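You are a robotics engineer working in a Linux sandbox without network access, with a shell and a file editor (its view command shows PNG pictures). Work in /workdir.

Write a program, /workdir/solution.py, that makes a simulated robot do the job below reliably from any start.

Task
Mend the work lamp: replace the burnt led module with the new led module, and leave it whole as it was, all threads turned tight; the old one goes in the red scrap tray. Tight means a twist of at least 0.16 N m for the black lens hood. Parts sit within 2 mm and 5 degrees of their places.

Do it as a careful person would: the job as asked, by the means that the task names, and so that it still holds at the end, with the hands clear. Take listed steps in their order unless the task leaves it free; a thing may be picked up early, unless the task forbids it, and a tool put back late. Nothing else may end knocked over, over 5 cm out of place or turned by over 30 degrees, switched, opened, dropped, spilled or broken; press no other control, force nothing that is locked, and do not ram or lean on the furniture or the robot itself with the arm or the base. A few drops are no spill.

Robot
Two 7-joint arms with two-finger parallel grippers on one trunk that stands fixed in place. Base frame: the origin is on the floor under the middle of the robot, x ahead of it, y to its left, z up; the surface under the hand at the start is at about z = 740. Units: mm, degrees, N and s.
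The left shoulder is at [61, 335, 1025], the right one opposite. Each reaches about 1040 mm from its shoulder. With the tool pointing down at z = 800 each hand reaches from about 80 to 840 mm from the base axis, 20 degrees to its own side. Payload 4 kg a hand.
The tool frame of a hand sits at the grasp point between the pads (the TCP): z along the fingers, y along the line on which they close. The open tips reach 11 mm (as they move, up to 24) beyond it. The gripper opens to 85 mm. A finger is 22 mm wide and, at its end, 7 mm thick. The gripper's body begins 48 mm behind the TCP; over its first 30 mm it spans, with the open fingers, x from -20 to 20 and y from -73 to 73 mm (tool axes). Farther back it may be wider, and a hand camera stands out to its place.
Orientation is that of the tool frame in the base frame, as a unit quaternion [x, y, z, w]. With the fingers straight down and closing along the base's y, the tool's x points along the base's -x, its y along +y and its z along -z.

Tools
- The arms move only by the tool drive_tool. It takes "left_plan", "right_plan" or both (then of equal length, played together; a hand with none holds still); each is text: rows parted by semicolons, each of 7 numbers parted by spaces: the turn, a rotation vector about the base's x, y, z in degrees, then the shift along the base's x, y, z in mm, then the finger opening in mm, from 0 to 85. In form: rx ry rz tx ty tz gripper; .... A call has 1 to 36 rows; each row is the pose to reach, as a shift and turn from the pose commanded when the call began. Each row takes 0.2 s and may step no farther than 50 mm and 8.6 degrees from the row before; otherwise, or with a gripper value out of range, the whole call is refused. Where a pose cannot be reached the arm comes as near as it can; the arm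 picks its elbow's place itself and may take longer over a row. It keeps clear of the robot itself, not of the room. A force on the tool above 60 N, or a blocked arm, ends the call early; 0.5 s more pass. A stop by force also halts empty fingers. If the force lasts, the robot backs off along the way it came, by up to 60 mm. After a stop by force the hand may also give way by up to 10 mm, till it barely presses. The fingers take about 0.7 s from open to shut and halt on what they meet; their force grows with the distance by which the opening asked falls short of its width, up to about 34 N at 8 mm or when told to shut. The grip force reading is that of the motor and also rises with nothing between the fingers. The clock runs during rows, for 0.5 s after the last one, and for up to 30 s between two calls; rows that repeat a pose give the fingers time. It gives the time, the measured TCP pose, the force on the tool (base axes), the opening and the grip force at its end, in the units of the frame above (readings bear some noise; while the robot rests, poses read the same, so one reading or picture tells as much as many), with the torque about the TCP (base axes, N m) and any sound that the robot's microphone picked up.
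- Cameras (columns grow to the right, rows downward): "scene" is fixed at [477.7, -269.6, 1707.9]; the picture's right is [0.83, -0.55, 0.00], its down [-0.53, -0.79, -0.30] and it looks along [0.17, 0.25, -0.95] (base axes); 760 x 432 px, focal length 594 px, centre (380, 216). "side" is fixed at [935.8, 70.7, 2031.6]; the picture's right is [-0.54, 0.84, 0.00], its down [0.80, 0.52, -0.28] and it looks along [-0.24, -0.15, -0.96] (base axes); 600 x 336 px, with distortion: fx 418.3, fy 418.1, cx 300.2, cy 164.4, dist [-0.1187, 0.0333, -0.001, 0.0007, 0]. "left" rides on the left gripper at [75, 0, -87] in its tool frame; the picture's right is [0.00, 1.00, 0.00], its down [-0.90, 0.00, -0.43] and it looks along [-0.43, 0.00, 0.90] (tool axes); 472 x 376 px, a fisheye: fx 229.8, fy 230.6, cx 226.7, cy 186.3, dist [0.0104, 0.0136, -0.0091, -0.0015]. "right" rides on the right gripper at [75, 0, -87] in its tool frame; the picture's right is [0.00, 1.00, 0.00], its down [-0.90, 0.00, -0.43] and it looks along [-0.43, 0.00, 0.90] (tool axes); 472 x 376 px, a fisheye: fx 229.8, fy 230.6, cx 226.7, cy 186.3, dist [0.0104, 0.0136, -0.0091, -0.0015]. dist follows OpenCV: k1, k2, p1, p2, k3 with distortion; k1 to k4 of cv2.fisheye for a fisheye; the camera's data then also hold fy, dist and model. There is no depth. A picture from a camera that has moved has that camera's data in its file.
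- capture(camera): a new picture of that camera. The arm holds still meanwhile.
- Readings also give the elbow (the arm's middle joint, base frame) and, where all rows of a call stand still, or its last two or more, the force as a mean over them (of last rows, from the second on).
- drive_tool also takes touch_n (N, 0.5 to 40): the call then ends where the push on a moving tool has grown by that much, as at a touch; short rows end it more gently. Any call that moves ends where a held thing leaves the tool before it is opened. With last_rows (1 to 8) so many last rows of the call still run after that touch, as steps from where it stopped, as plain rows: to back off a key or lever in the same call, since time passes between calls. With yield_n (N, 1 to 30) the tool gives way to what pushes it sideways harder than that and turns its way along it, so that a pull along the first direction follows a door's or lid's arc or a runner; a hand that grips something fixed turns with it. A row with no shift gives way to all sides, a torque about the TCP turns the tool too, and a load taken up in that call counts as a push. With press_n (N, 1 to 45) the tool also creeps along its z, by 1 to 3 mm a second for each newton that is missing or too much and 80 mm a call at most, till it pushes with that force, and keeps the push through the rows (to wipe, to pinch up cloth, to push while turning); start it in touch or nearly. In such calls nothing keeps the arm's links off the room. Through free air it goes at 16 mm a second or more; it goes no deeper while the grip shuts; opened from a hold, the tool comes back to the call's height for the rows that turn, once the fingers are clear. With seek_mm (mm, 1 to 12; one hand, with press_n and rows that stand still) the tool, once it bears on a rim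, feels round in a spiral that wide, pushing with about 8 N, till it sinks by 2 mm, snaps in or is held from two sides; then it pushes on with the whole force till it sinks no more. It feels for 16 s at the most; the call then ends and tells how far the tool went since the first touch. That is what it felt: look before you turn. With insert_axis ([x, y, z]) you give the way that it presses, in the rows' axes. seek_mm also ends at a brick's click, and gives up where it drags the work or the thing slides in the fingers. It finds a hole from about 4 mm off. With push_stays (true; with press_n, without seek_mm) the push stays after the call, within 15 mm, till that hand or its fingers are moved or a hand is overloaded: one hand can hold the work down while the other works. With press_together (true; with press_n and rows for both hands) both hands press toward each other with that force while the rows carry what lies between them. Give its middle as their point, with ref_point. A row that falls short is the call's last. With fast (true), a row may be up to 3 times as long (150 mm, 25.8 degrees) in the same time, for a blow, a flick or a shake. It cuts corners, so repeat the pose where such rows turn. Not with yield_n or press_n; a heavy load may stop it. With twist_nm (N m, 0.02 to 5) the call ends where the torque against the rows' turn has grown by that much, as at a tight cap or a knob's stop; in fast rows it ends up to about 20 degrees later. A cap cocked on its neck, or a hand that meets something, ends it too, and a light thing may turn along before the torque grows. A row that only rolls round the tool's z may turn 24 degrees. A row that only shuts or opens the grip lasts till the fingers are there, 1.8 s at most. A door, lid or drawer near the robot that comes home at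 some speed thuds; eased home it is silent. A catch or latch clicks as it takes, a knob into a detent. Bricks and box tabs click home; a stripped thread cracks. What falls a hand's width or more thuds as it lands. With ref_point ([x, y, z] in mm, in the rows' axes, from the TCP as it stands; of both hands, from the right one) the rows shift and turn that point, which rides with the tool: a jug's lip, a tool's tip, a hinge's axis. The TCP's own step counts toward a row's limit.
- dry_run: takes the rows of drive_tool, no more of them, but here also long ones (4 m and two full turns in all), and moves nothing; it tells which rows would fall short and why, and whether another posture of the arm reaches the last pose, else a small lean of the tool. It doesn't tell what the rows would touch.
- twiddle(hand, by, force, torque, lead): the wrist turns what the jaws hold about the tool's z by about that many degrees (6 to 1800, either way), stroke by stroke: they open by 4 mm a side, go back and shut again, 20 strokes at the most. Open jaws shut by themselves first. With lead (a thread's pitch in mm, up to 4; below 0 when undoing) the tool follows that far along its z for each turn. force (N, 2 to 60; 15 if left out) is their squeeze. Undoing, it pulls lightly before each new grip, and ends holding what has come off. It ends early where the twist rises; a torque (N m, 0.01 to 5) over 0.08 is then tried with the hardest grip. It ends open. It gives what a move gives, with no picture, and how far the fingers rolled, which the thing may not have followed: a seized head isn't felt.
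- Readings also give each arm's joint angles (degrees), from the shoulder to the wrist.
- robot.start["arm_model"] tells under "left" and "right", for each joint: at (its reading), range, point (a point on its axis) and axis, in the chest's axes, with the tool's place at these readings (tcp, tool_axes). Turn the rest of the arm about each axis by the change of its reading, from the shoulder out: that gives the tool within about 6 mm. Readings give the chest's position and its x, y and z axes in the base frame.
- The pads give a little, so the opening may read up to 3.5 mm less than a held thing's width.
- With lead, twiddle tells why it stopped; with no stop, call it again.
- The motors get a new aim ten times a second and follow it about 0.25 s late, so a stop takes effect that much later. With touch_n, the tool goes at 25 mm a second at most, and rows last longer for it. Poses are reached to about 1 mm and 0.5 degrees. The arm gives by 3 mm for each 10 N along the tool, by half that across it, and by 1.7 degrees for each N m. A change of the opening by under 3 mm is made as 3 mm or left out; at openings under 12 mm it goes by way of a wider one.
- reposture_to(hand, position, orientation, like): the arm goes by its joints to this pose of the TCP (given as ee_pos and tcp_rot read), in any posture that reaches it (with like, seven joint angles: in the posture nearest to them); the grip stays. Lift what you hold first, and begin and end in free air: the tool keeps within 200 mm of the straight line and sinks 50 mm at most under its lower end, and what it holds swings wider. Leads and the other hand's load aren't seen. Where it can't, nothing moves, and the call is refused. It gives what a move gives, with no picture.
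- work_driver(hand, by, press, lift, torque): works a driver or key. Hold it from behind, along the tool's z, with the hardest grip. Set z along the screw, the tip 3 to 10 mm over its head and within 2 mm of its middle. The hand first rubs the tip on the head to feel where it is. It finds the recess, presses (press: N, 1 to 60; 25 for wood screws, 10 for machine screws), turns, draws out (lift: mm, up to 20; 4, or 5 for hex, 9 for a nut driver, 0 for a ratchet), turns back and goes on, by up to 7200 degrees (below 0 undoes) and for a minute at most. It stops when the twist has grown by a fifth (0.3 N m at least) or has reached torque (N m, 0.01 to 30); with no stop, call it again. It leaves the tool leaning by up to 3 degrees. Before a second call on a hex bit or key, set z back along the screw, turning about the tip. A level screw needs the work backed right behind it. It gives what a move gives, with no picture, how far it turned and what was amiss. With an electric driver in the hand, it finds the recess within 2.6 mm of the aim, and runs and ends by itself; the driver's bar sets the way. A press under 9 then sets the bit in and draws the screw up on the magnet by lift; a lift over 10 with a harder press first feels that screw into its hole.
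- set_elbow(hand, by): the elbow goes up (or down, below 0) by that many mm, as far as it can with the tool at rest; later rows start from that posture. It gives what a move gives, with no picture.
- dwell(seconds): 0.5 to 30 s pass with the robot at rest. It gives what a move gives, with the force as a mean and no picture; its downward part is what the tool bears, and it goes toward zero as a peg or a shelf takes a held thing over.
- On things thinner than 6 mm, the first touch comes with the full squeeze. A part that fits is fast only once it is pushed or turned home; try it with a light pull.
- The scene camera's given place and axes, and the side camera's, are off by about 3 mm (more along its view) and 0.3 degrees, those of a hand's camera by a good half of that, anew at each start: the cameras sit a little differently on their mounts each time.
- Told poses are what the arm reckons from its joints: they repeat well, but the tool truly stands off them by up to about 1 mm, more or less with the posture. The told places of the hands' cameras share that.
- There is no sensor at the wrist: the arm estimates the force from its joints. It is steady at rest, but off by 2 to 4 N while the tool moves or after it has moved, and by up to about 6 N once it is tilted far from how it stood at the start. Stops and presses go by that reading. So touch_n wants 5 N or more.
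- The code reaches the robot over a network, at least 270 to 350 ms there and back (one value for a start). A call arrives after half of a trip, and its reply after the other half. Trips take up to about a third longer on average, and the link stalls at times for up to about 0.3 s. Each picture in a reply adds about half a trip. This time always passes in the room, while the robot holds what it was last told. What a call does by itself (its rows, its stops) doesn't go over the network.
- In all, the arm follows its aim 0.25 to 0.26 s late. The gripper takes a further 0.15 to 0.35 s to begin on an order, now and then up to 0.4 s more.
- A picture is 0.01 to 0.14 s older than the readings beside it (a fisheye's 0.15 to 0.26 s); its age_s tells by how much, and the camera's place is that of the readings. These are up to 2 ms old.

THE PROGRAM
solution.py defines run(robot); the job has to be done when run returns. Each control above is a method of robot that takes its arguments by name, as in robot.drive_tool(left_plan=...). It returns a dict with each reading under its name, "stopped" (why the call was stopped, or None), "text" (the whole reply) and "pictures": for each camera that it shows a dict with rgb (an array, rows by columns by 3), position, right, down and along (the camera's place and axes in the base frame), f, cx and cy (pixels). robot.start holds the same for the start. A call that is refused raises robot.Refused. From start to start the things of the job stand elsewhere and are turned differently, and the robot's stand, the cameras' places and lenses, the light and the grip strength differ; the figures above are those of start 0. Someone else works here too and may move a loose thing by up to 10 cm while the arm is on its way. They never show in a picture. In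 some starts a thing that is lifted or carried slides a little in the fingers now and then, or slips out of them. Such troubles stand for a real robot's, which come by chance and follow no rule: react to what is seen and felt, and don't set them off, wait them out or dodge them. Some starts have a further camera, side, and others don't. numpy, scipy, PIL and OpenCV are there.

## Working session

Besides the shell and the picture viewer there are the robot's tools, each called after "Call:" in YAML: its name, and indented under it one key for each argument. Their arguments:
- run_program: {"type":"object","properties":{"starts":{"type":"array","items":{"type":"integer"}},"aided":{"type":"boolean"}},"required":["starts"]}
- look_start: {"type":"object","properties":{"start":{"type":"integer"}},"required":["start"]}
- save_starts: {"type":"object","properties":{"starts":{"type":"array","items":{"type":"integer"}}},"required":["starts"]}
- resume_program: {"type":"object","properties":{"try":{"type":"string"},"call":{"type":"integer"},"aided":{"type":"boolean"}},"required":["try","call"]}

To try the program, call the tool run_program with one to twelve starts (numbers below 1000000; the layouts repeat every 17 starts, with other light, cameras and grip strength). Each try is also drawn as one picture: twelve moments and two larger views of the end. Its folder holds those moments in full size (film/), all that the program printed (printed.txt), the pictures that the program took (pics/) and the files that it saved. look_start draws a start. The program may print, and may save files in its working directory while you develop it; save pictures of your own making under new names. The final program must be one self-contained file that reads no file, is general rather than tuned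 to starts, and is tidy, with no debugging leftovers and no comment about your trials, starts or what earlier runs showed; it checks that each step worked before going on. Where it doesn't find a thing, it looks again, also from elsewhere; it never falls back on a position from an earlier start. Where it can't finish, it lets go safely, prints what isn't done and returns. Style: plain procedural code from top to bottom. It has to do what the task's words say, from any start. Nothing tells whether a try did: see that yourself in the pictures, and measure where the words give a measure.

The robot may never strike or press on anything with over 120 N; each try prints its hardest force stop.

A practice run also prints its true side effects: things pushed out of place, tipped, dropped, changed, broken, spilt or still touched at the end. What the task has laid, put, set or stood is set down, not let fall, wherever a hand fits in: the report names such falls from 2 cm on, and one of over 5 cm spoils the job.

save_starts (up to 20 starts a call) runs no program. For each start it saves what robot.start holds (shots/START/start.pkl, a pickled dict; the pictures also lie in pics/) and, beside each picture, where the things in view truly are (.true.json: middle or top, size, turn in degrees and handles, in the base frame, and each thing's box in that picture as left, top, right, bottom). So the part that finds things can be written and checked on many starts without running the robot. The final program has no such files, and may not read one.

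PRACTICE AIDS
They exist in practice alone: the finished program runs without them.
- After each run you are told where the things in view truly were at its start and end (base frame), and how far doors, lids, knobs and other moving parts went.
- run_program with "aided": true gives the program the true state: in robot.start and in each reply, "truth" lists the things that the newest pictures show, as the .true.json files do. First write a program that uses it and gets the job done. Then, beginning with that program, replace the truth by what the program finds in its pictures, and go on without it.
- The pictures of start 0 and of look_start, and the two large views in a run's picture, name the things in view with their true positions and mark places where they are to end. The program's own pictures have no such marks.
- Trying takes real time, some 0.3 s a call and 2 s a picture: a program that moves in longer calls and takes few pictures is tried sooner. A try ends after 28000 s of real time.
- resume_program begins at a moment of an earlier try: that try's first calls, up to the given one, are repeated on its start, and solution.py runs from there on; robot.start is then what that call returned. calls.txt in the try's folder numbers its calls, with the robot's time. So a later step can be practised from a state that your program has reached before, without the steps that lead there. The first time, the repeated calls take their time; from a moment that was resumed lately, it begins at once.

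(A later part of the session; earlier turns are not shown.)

View /workdir/dev/ov0.png

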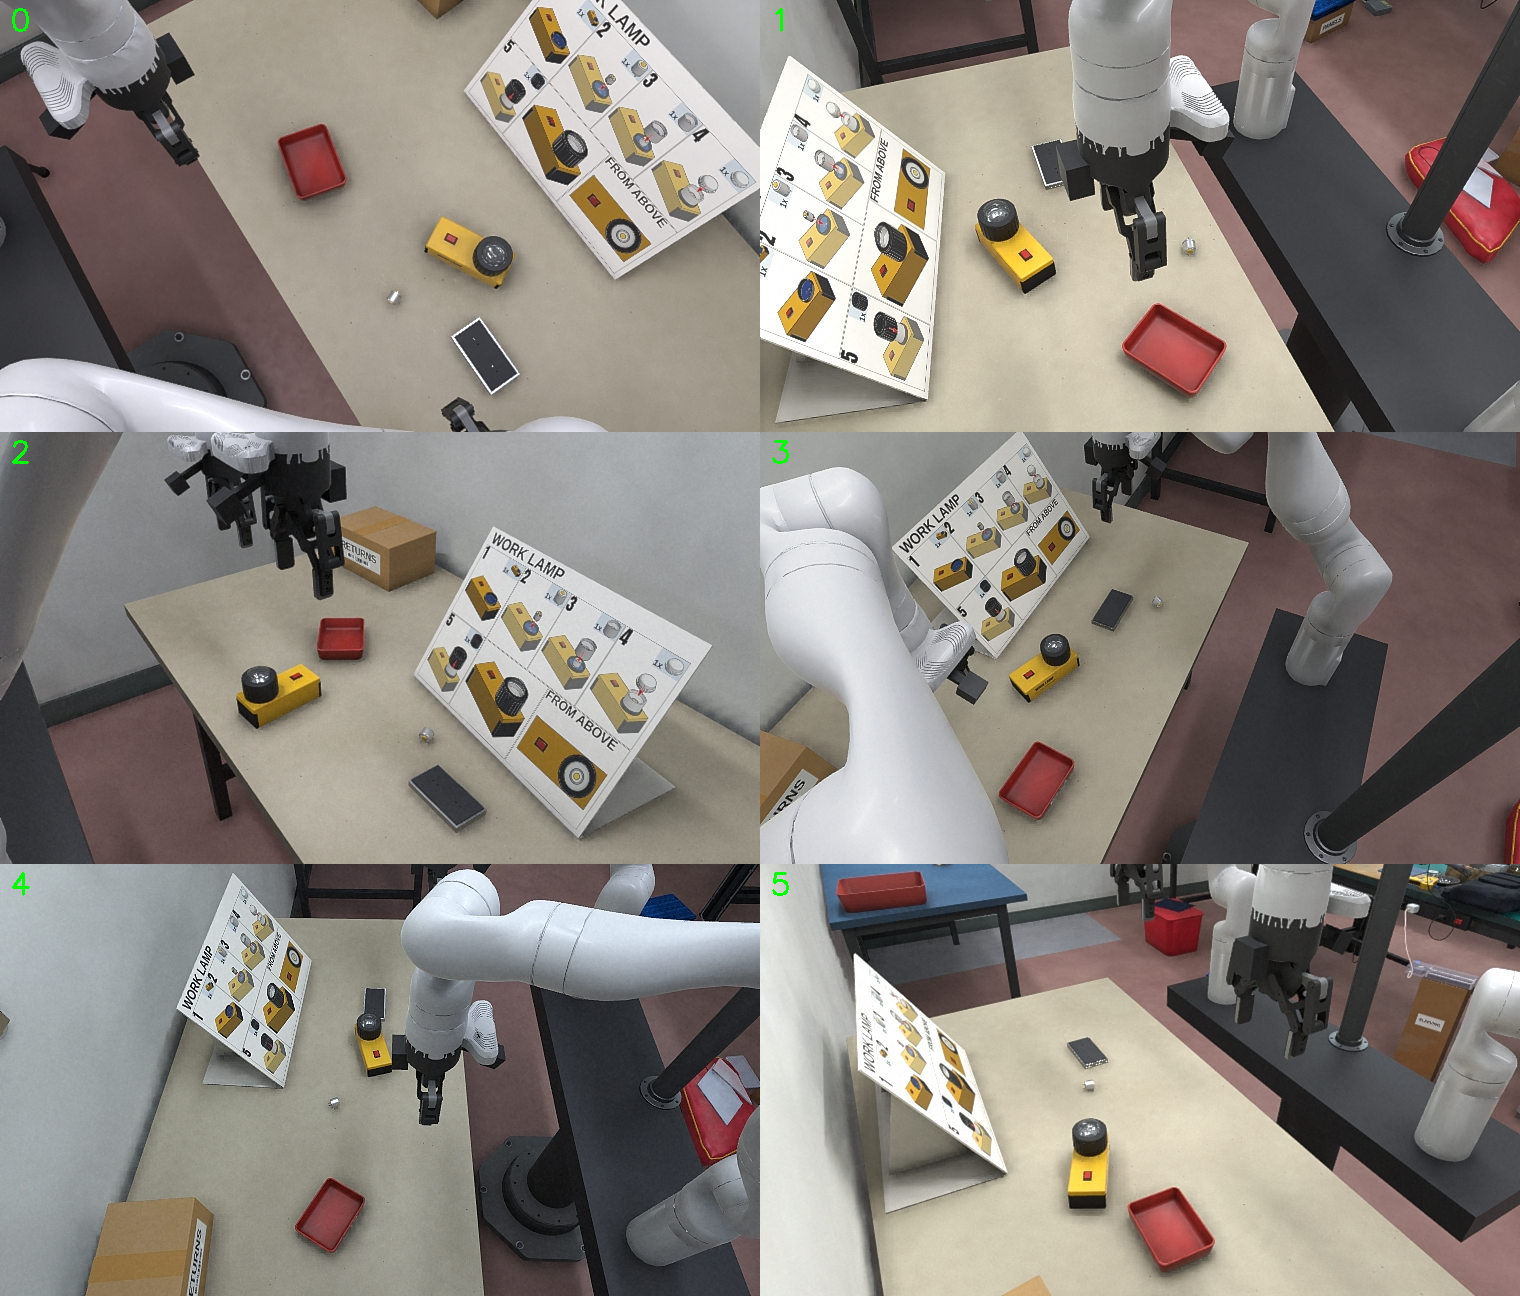

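View /workdir/dev/ov1.png

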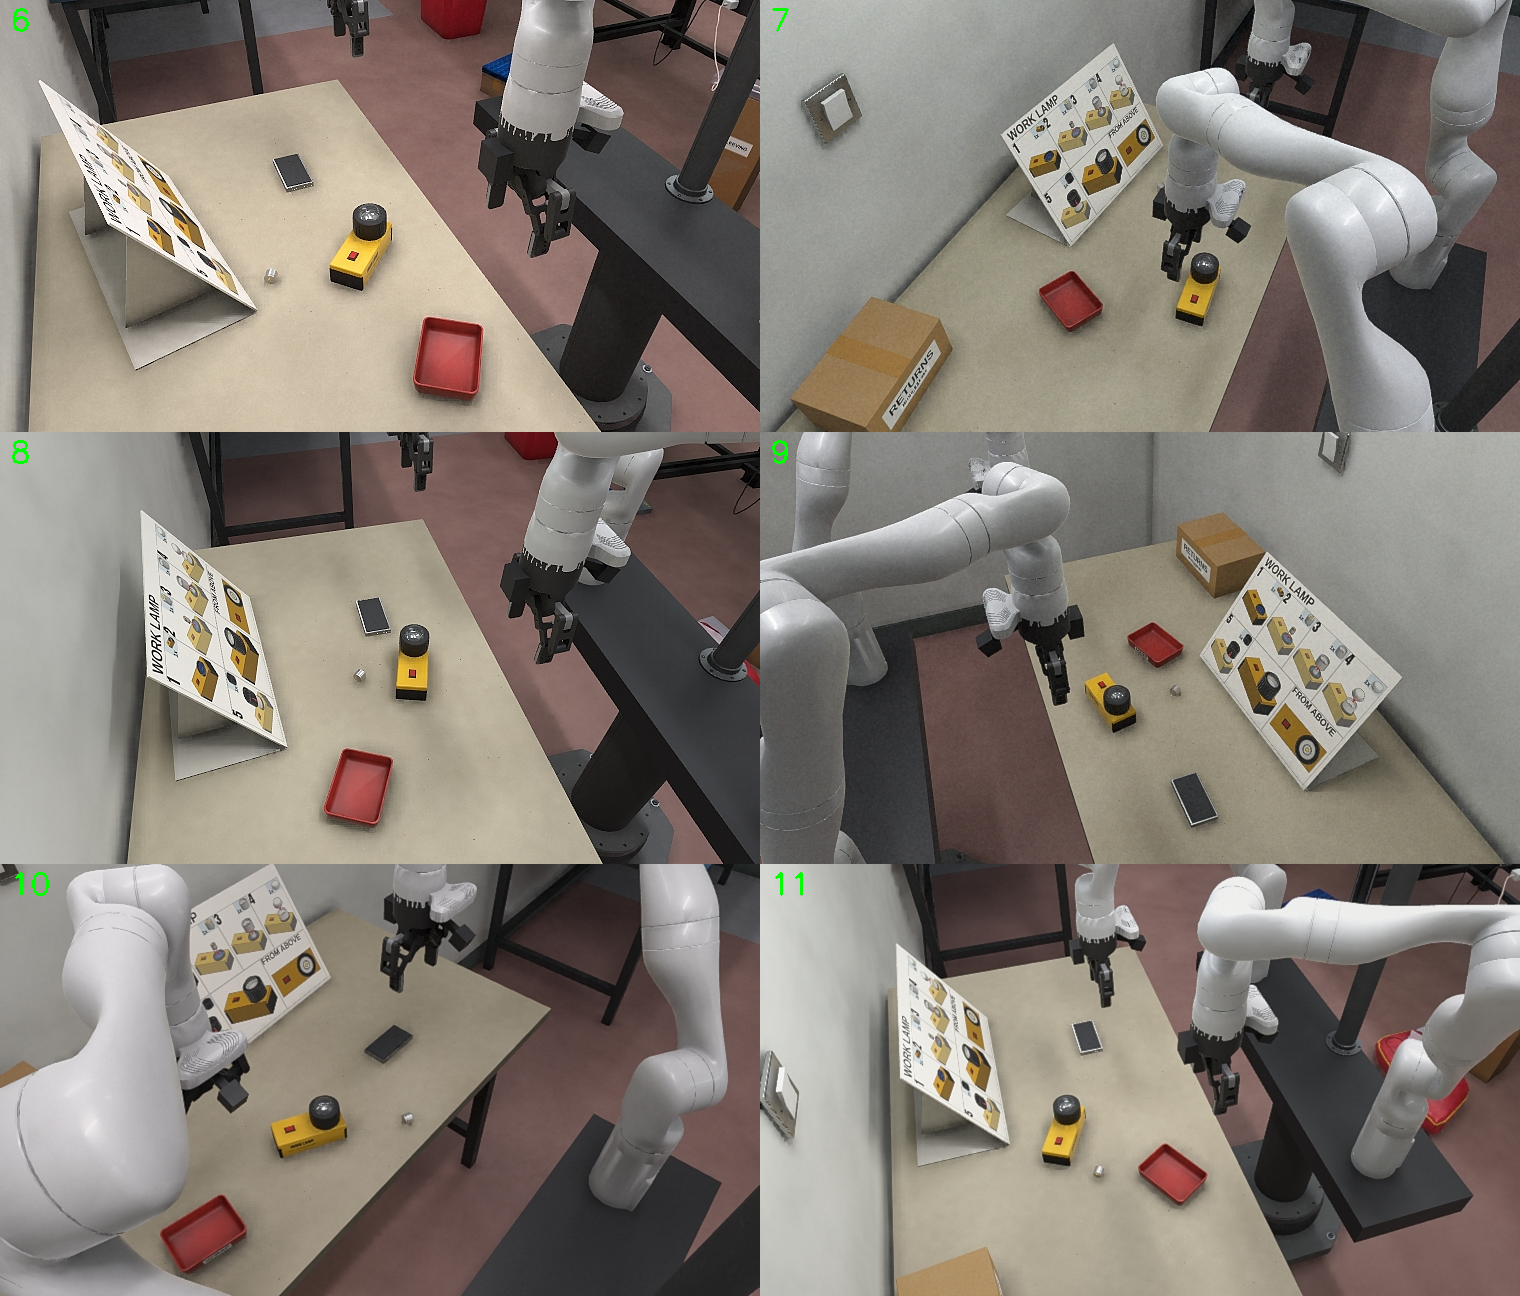

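View /workdir/dev/ov2.png

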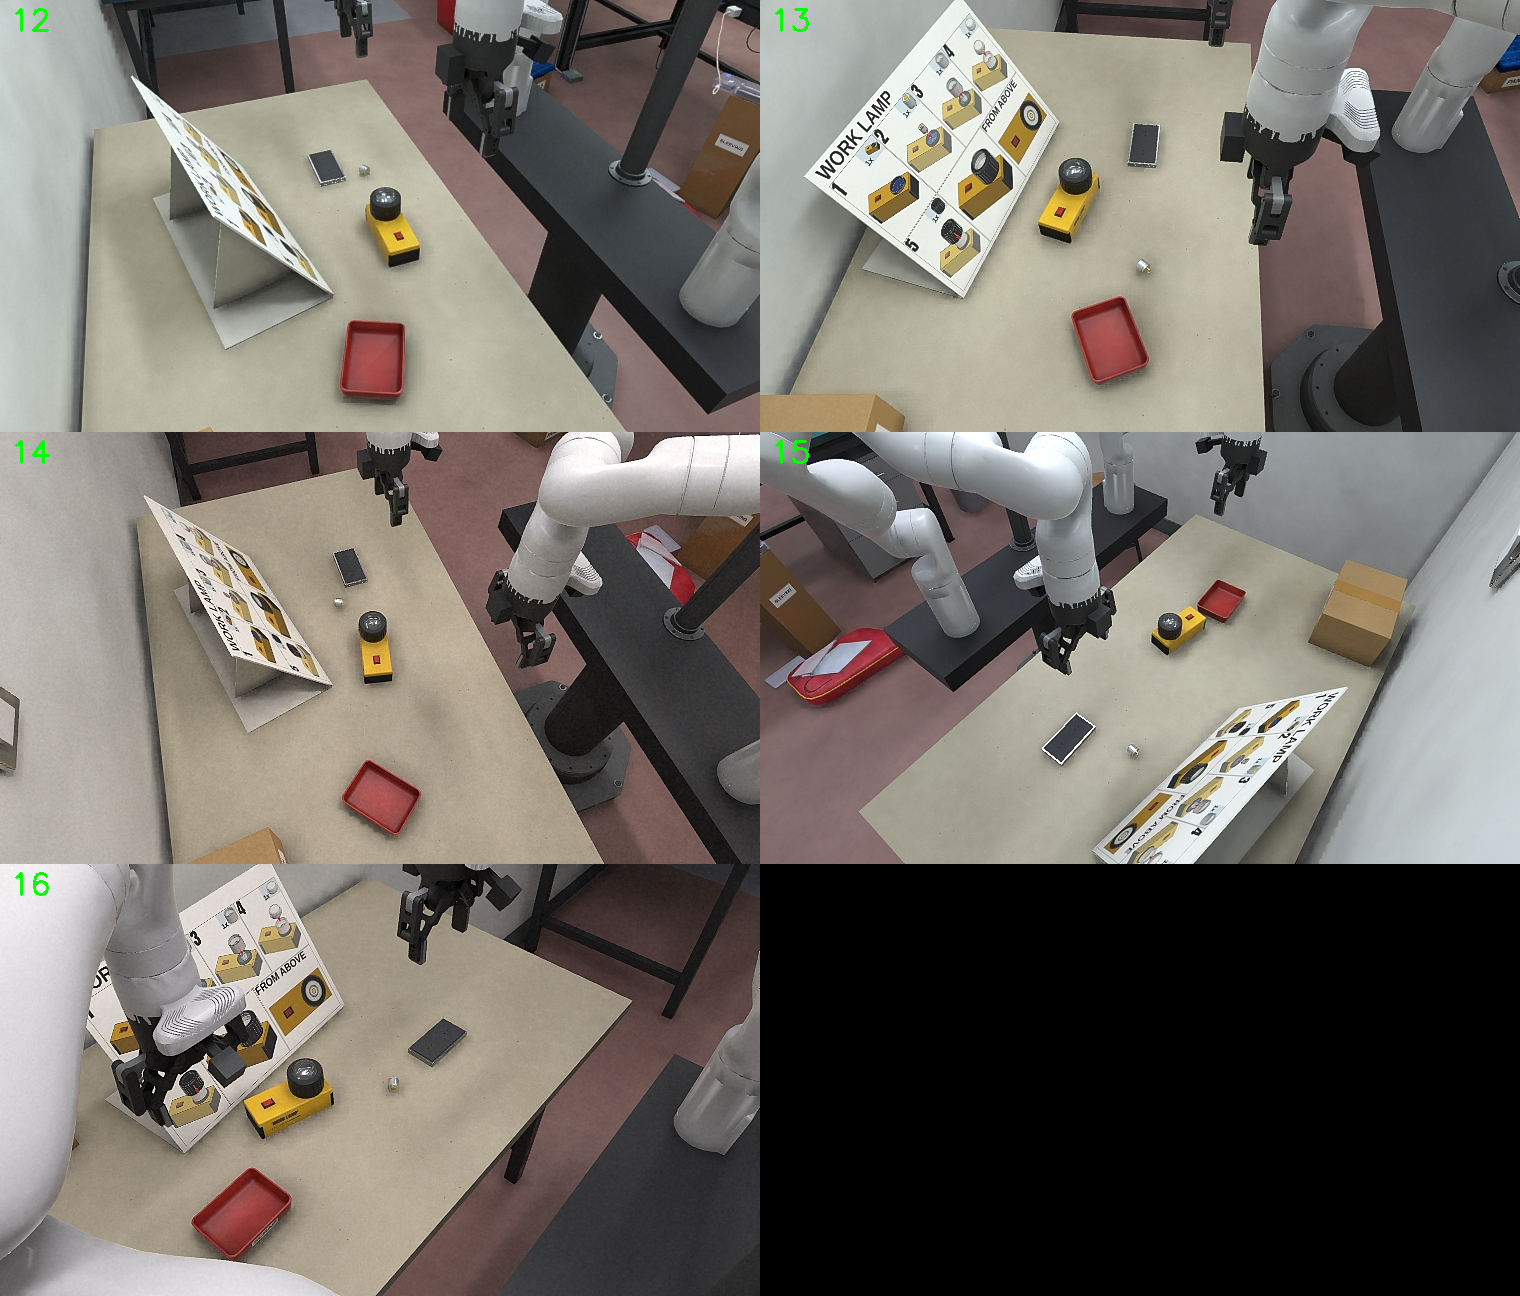

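```bash
cd /workdir; cat > dev/z.py <<'E'
import pickle,cv2,numpy as np
def L(s,c='scene'): return pickle.load(open(f'shots/{s}/start.pkl','rb'))['pictures'][c]['rgb'][:,:,::-1].copy()
im=L(2)
src=np.float32([[493,95],[711,213],[580,404],[415,245]])
M=cv2.getPerspectiveTransform(src,np.float32([[0,0],[1260,0],[1260,900],[0,900]]))
cv2.imwrite('dev/z1.png',cv2.warpPerspective(im,M,(1260,900),flags=cv2.INTER_CUBIC))
im=L(0)
cv2.imwrite('dev/z2.png',cv2.resize(im[0:400,370:760],None,fx=3.3,fy=3.3,interpolation=cv2.INTER_CUBIC))
E
python3 dev/z.py
```

```text
(no output)
```

View /workdir/dev/z1.png

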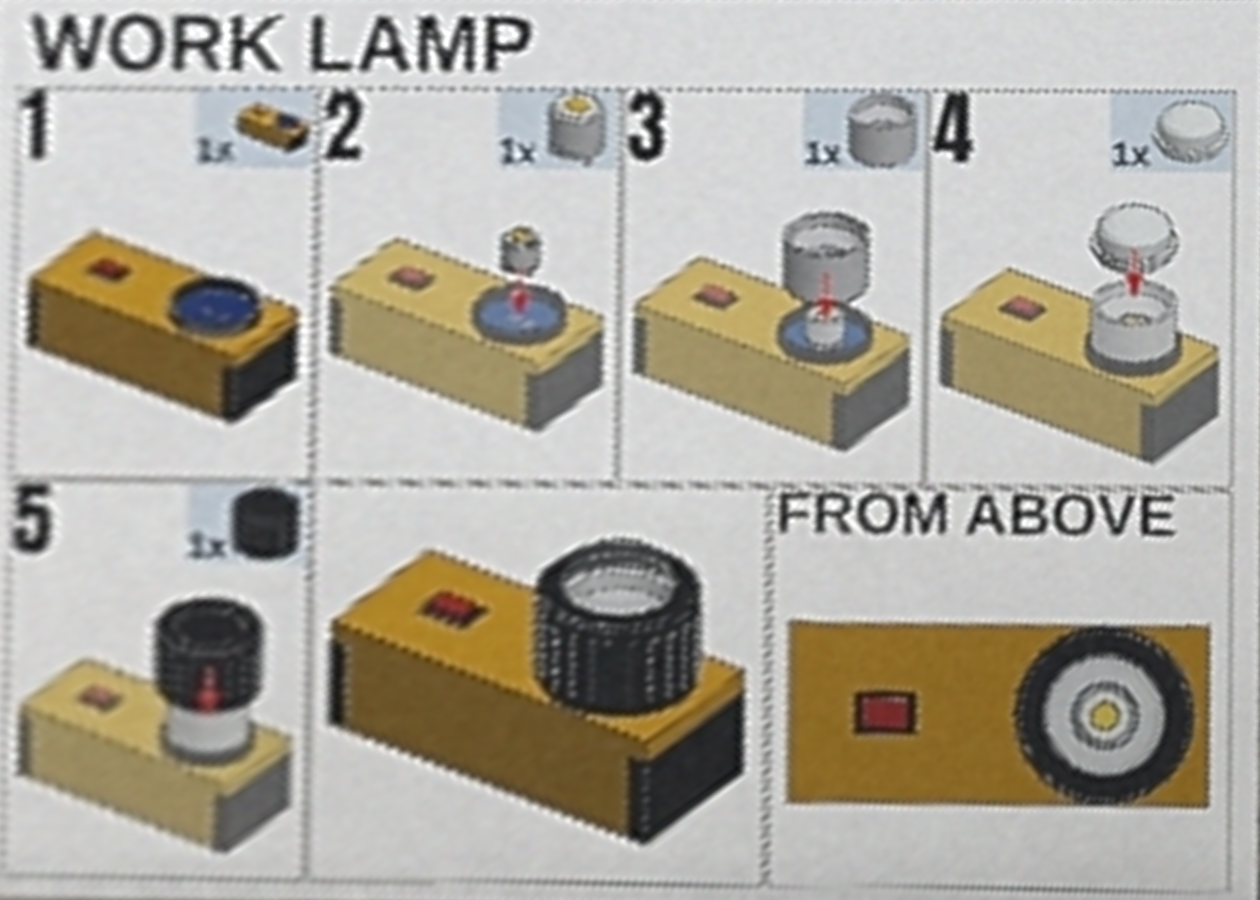

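View /workdir/dev/z2.png

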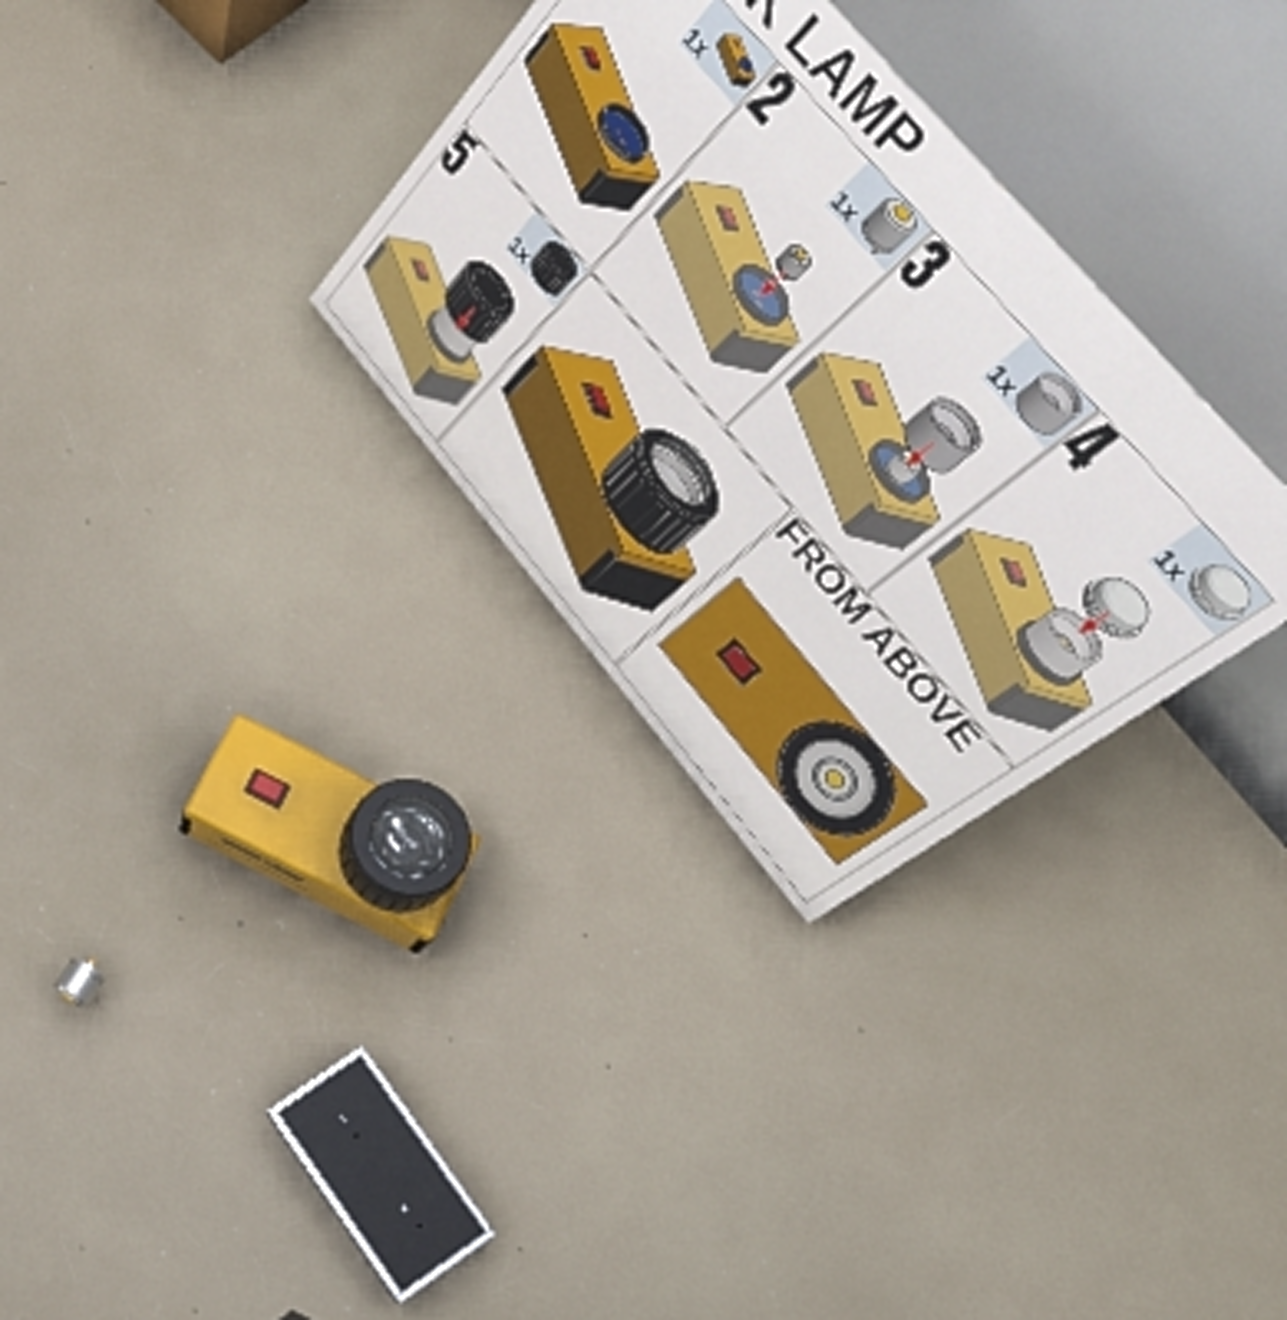

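```bash
cd /workdir; cat > dev/lib.py <<'E'
import numpy as np, cv2
from scipy.spatial.transform import Rotation as Rot

DOWN = Rot.from_quat([0, 1, 0, 0])
class S: pass

def init(robot):
    S.robot = robot; S.last = robot.start
    S.grip = {h: (85.0 if robot.start[h+'_gripper_width']>84 else 0.0) for h in ('left','right')}

def note(r):
    S.last = r
    return r

def pose(h):
    return np.array(S.last[h+'_ee_pos'], float), Rot.from_quat(S.last[h+'_tcp_rot'])

def orient(yaw=0, tilt=0):
    """yaw about base z; tilt>0 swings the fingers toward the hand's forward (away from camera)"""
    return Rot.from_euler('z', yaw, degrees=True) * Rot.from_euler('y', -tilt, degrees=True) * DOWN

def rows_to(h, pts, step=40, turn=7.5):
    p0, R0 = pose(h); p, R = p0, R0; rows = []
    for (q, Q, g) in pts:
        q = p if q is None else np.array(q, float); Q = R if Q is None else Q
        rv = (Q * R.inv()).as_rotvec()
        n = max(1, int(np.ceil(max(np.linalg.norm(q-p)/step, np.degrees(np.linalg.norm(rv))/turn))))
        for i in range(1, n+1):
            rows.append((p+(q-p)*i/n, Rot.from_rotvec(rv*i/n)*R, g))
        p, R = q, Q
    return rows

def play(h, rows, **kw):
    p0, R0 = pose(h)
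    for k in range(0, len(rows), 20):
        part = rows[k:k+20]
        txt = ';'.join(' '.join('%.3f' % v for v in [*np.degrees((R*R0.inv()).as_rotvec()), *(p-p0), g]) for p, R, g in part)
        r = note(S.robot.drive_tool(**{h+'_plan': txt}, **kw))
        S.grip[h] = part[-1][2]
        if r['stopped']: 
            print('  stopped', h, r['stopped']); break
        p0, R0 = part[-1][0], part[-1][1]
    return r

def move(h, p=None, R=None, g=None, step=40, turn=7.5, **kw):
    return play(h, rows_to(h, [(p, R, S.grip[h] if g is None else g)], step, turn), **kw)

def shift(h, d, **kw):
    return move(h, pose(h)[0]+np.array(d, float), **kw)

def grip(h, g):
    S.grip[h] = g
    return note(S.robot.drive_tool(**{h+'_plan': '0 0 0 0 0 0 %.1f' % g}))

def show(h, tag=''):
    r = S.last
    p, R = pose(h)
    print(tag, 't', r['clock'], h, np.round(p, 1), 'ypr', np.round((R*DOWN.inv()).as_euler('ZYX', degrees=True), 1), 'F', r[h+'_force'], 'T', r[h+'_torque'], 'w', r[h+'_gripper_width'], 'gf', r[h+'_grip_force'], 'stop', r['stopped'])

def snap(cam):
    r = S.robot.capture(camera=cam)
    S.cap = r
    return r['pictures'][cam]

def truth(r=None):
    r = r or S.last
    return {t['name']: t for t in r.get('truth', [])}

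def look_at(h, target, R, dist, g=None):
    """put the camera dist from target, along its axis"""
    cam = R.apply([75, 0, -87]); along = R.apply([-0.43, 0, 0.903])
    return move(h, np.array(target)-along*dist-cam, R, g)
E
cat > dev/mk.sh <<'E'
#!/bin/bash
cat /workdir/dev/lib.py "$1" > /workdir/solution.py
E
chmod +x dev/mk.sh
cat > dev/e1.py <<'E'
def run(robot):
    init(robot)
    print(robot.start.keys()); print(robot.start['truth'])
    T = truth()
    m = np.array(T['new led module']['centre']); hood = np.array(T['black lens hood']['centre'])
    r = move('right', [m[0], m[1], 900], orient(0))
    print(r['text'], r.keys(), list(r['pictures']))
    snap('right'); print(S.cap['text'], S.cap.keys())
    for yaw in (23, 68, 110, -20, -67):
        move('right', [m[0], m[1], 840], orient(yaw))
        move('right', [m[0], m[1], 768], orient(yaw)); show('right')
        snap('right')
        move('right', [m[0], m[1], 840], orient(yaw))
    for yaw in (0, 60):
        move('right', [640, -280, 830], orient(yaw))
        move('right', [640, -280, 785], orient(yaw)); show('right')
        snap('right')
    move('right', [640, -280, 880], orient(0))
    move('right', [hood[0], hood[1], 880], orient(0)); snap('right')
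    move('right', [hood[0], hood[1], 835], orient(0)); snap('right')
    snap('scene')
E
dev/mk.sh dev/e1.py; python3 - <<'E'
import pickle,numpy as np
p=pickle.load(open('/workdir/shots/0/start.pkl','rb'))['pictures']['scene']
u,v=370+380/3.3,1175/3.3
d=p['along']+p['right']*(u-p['cx'])/p['f']+p['down']*(v-p['cy'])/p['f']
print(p['position']+d*(752-p['position'][2])/d[2])
E
```

```text
[ 655.32239102 -300.85501519  752.        ]
```

```bash
cd /workdir; sed -i 's/640, -280/655, -300/g' dev/e1.py; dev/mk.sh dev/e1.py
```

```text
(no output)
```

Call:
run_program:
  starts: [0]
  aided: true

```text
start 0: the program ran to its end; ended at 44 s after 34 calls; force stops 0; side effects: none; picture: runs/002_start0/film.png
truly, at the start (base frame, mm): yellow lamp body middle [729.0, -153.0, 765.0], turned -62.0 degrees; reflector middle [745.0, -183.0, 797.0], turned -62.0 degrees; lens middle [745.0, -183.0, 818.0], turned -62.0 degrees; new led module middle [588.0, -144.0, 750.0], turned -157.0 degrees; black lens hood middle [745.0, -183.0, 801.0], turned -62.0 degrees; burnt led module middle [745.0, -183.0, 788.0], turned -62.0 degrees; scrap tray top [598.0, 127.0, 744.0], turned -103.0 degrees; red scrap tray middle [598.0, 127.0, 754.0], turned -103.0 degrees
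truly, at the end (base frame, mm): yellow lamp body middle [729.0, -153.0, 765.0], turned -62.0 degrees; reflector middle [745.0, -183.0, 797.0], turned -62.0 degrees; lens middle [745.0, -183.0, 818.0], turned -62.0 degrees; new led module middle [588.0, -144.0, 750.0], turned -157.0 degrees; black lens hood middle [745.0, -183.0, 801.0], turned -62.0 degrees; burnt led module middle [745.0, -183.0, 788.0], turned -62.0 degrees; scrap tray top [598.0, 127.0, 744.0], turned -103.0 degrees; work lamp leaflet middle [1001.0, -110.0, 873.0], turned -90.0 degrees; red scrap tray middle [598.0, 127.0, 754.0], turned -103.0 degrees
]}, {'name': 'burnt led module', 'centre': [745.0, -183.0, 788.0], 'size': [20.0, 20.0, 25.0], 'yaw': -62.0, 'tilt': 0, 'foot_top_z': [776.0, 801.0]}, {'name': 'scrap tray', 'top': [598.0, 127.0, 744.0], 'size': [108.0, 78.0], 'yaw': -103.0}, {'name': 'red scrap tray', 'centre': [598.0, 127.0, 754.0], 'size': [120.0, 90.0, 28.0], 'yaw': -103.0, 'tilt': 0, 'foot_top_z': [740.0, 768.0]}]
clock: 2.1
left_ee_pos: [443.3, 121.9, 1081.4]
left_tcp_rot: [0.0, 1.0, 0.0, 0.0]
left_force: [-0.1, 0.5, -1.2]
left_torque: [-0.09, 0.05, 0.01]
left_gripper_width: 85.1
left_grip_force: 0.1
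left_joint angles: [7.5, 19.8, -30.5, 78.7, 10.0, 84.2, 142.4]
left_elbow: [199.1, 318.0, 1421.9]
right_ee_pos: [587.8, -143.4, 900.1]
right_tcp_rot: [0.0, 1.0, -0.002, -0.001]
right_force: [-1.8, 0.3, -0.4]
right_torque: [0.18, -0.17, 0.02]
right_gripper_width: 85.1
right_grip_force: 0.2
right_joint angles: [50.0, 53.7, 65.7, 75.6, -48.0, 80.0, -166.3]
right_elbow: [287.0, -74.1, 1269.1]
right joints allow a turn about the tool's z of: [10.0, -360.0]
chest position: [-0.2, 0.1, 1024.9]
chest axes: [[1.0, 0.0, 0.0], [0.0, 1.0, 0.0], [0.0, 0.0, 1.0]] dict_keys(['stopped', 'text', 'clock', 'left_ee_pos', 'left_tcp_rot', 'left_force', 'left_torque', 'left_gripper_width', 'left_grip_force', 'left_joint angles', 'left_elbow', 'right_ee_pos', 'right_tcp_rot', 'right_force', 'right_torque', 'right_gripper_width', 'right_grip_force', 'right_joint angles', 'right_elbow', "right joints allow a turn about the tool's z of", 'chest position', 'chest axes', 'truth', 'pictures']) []
taken dict_keys(['stopped', 'text', 'taken', 'truth', 'pictures'])
 t 5.5 right [ 588.1 -143.9  768.4] ypr [23.1 -0.1 -0. ] F [0.1, -0.1, 1.1] T [0.1, 0.05, -0.02] w 85.1 gf 0.2 stop None
 t 10.7 right [ 588.6 -143.2  768.7] ypr [67.7  0.   0.2] F [-0.7, -1.1, 1.2] T [0.28, -0.03, 0.0] w 85.1 gf 0.1 stop None
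 t 15.7 right [ 587.5 -144.7  767. ] ypr [110.    0.3  -0. ] F [0.9, -0.9, 1.0] T [0.15, 0.22, -0.01] w 85.1 gf 0.1 stop None
 t 23.4 right [ 587.9 -145.1  768. ] ypr [-20.3  -0.1   0.2] F [-1.2, 0.9, 0.1] T [-0.09, -0.16, 0.01] w 85.1 gf 0.0 stop None
 t 27.6 right [ 587.9 -143.7  840.5] ypr [-23.3  -0.   -0.2] F [0.5, -0.5, 0.7] T [0.29, 0.19, -0.06] w 85.1 gf 0.1 stop None
 t 32.2 right [ 653.9 -298.9  785.1] ypr [-0.1 -0.2 -0.1] F [-0.9, -0.3, 0.4] T [0.15, -0.16, 0.05] w 85.1 gf 0.1 stop None
 t 36.6 right [ 655.5 -300.1  784.3] ypr [59.8  0.5  0.1] F [-0.8, 0.1, 2.0] T [0.09, -0.03, 0.11] w 85.1 gf 0.1 stop None
```

```bash
cd /workdir; ls runs runs/002_start0 runs/002_start0/pics; cat runs/002_start0/calls.txt | cut -c1-200 | head -40; cat runs/002_start0/pics/*right.json | head -c 600
```

```text
runs:
002_start0

runs/002_start0:
calls.txt
film
film.png
pics
printed.txt
solution.py

runs/002_start0/pics:
000_left.json
000_left.png
000_right.json
000_right.png
000_scene.json
000_scene.png
000_side.json
000_side.png
002_right.json
002_right.png
006_right.json
006_right.png
011_right.json
011_right.png
015_right.json
015_right.png
021_right.json
021_right.png
026_right.json
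026_right.png
030_right.json
030_right.png
034_right.json
034_right.png
038_right.json
038_right.png
040_right.json
040_right.png
041_scene.json
041_scene.png
1 2.1 s drive_tool
2 2.5 s capture
3 4.3 s drive_tool
4 5.5 s drive_tool
5 5.9 s capture
6 7.3 s drive_tool
7 9.5 s drive_tool
8 10.7 s drive_tool
9 11.1 s capture
10 12.4 s drive_tool
11 14.5 s drive_tool
12 15.7 s drive_tool
13 16.0 s capture
14 17.5 s drive_tool
15 22.2 s drive_tool
16 23.4 s drive_tool
17 23.7 s capture
18 25.2 s drive_tool
19 26.6 s drive_tool
20 27.6 s drive_tool
21 28.0 s capture
22 29.2 s drive_tool
23 31.0 s drive_tool
24 32.2 s drive_tool
25 32.6 s capture
26 35.4 s drive_tool
27 36.6 s drive_tool
28 36.9 s capture
29 39.5 s drive_tool
30 41.2 s drive_tool
31 41.5 s capture
32 42.9 s drive_tool
33 43.3 s capture
34 43.8 s capture
{"position": [465.5, -385.2, 1080.4], "right": [-0.002, 1.0, -0.0007], "down": [0.9028, 0.0021, 0.43], "along": [0.43, 0.0002, -0.9028], "f": 229.8, "cx": 226.7, "cy": 186.3, "fy": 230.6, "dist": [0.0104, 0.0136, -0.0091, -0.0015], "model": "fisheye", "age_s": 0.22}{"position": [512.7, -144.1, 987.3], "right": [-0.0024, 1.0, -0.0006], "down": [0.9028, 0.0024, 0.4299], "along": [0.4299, 0.0005, -0.9028], "f": 229.8, "cx": 226.7, "cy": 186.3, "fy": 230.6, "dist": [0.0104, 0.0136, -0.0091, -0.0015], "model": "fisheye", "age_s": 0.221}{"position": [519.4, -173.8, 855.8], "right": [-0.3927, 0.9196,
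```

```bash
cd /workdir; cat > dev/mont.py <<'E'
import sys,glob,cv2,numpy as np,os
# mont.py out cols scale [crop x0,y0,x1,y1|-] files...
out,cols,sc,crop=sys.argv[1],int(sys.argv[2]),float(sys.argv[3]),sys.argv[4]
ims=[]
for f in sys.argv[5:]:
    im=cv2.imread(f)
    if crop!='-':
        x0,y0,x1,y1=map(int,crop.split(',')); im=im[y0:y1,x0:x1]
    im=cv2.resize(im,None,fx=sc,fy=sc,interpolation=cv2.INTER_CUBIC if sc>1 else cv2.INTER_AREA)
    if ims: im=cv2.resize(im,ims[0].shape[1::-1])
    lab=os.path.basename(f)[:-4]
    p=f.split('/')
    if len(p)>2 and p[-2]=='pics': lab=p[-3][:14]+' '+lab
    cv2.putText(im,lab,(4,14),0,0.45,(0,255,0),1)
    ims.append(im)
while len(ims)%cols: ims.append(ims[0]*0)
cv2.imwrite(out,np.vstack([np.hstack(ims[i:i+cols]) for i in range(0,len(ims),cols)]))
E
P=runs/002_start0/pics; python3 dev/mont.py dev/m.png 3 1 - $P/0{02,06,11,15,21,26,30,34,38,40}_right.png; python3 dev/mont.py dev/m2.png 3 4 170,160,290,290 $P/0{06,11,15,21,30,34}_right.png
```

```text
(no output)
```

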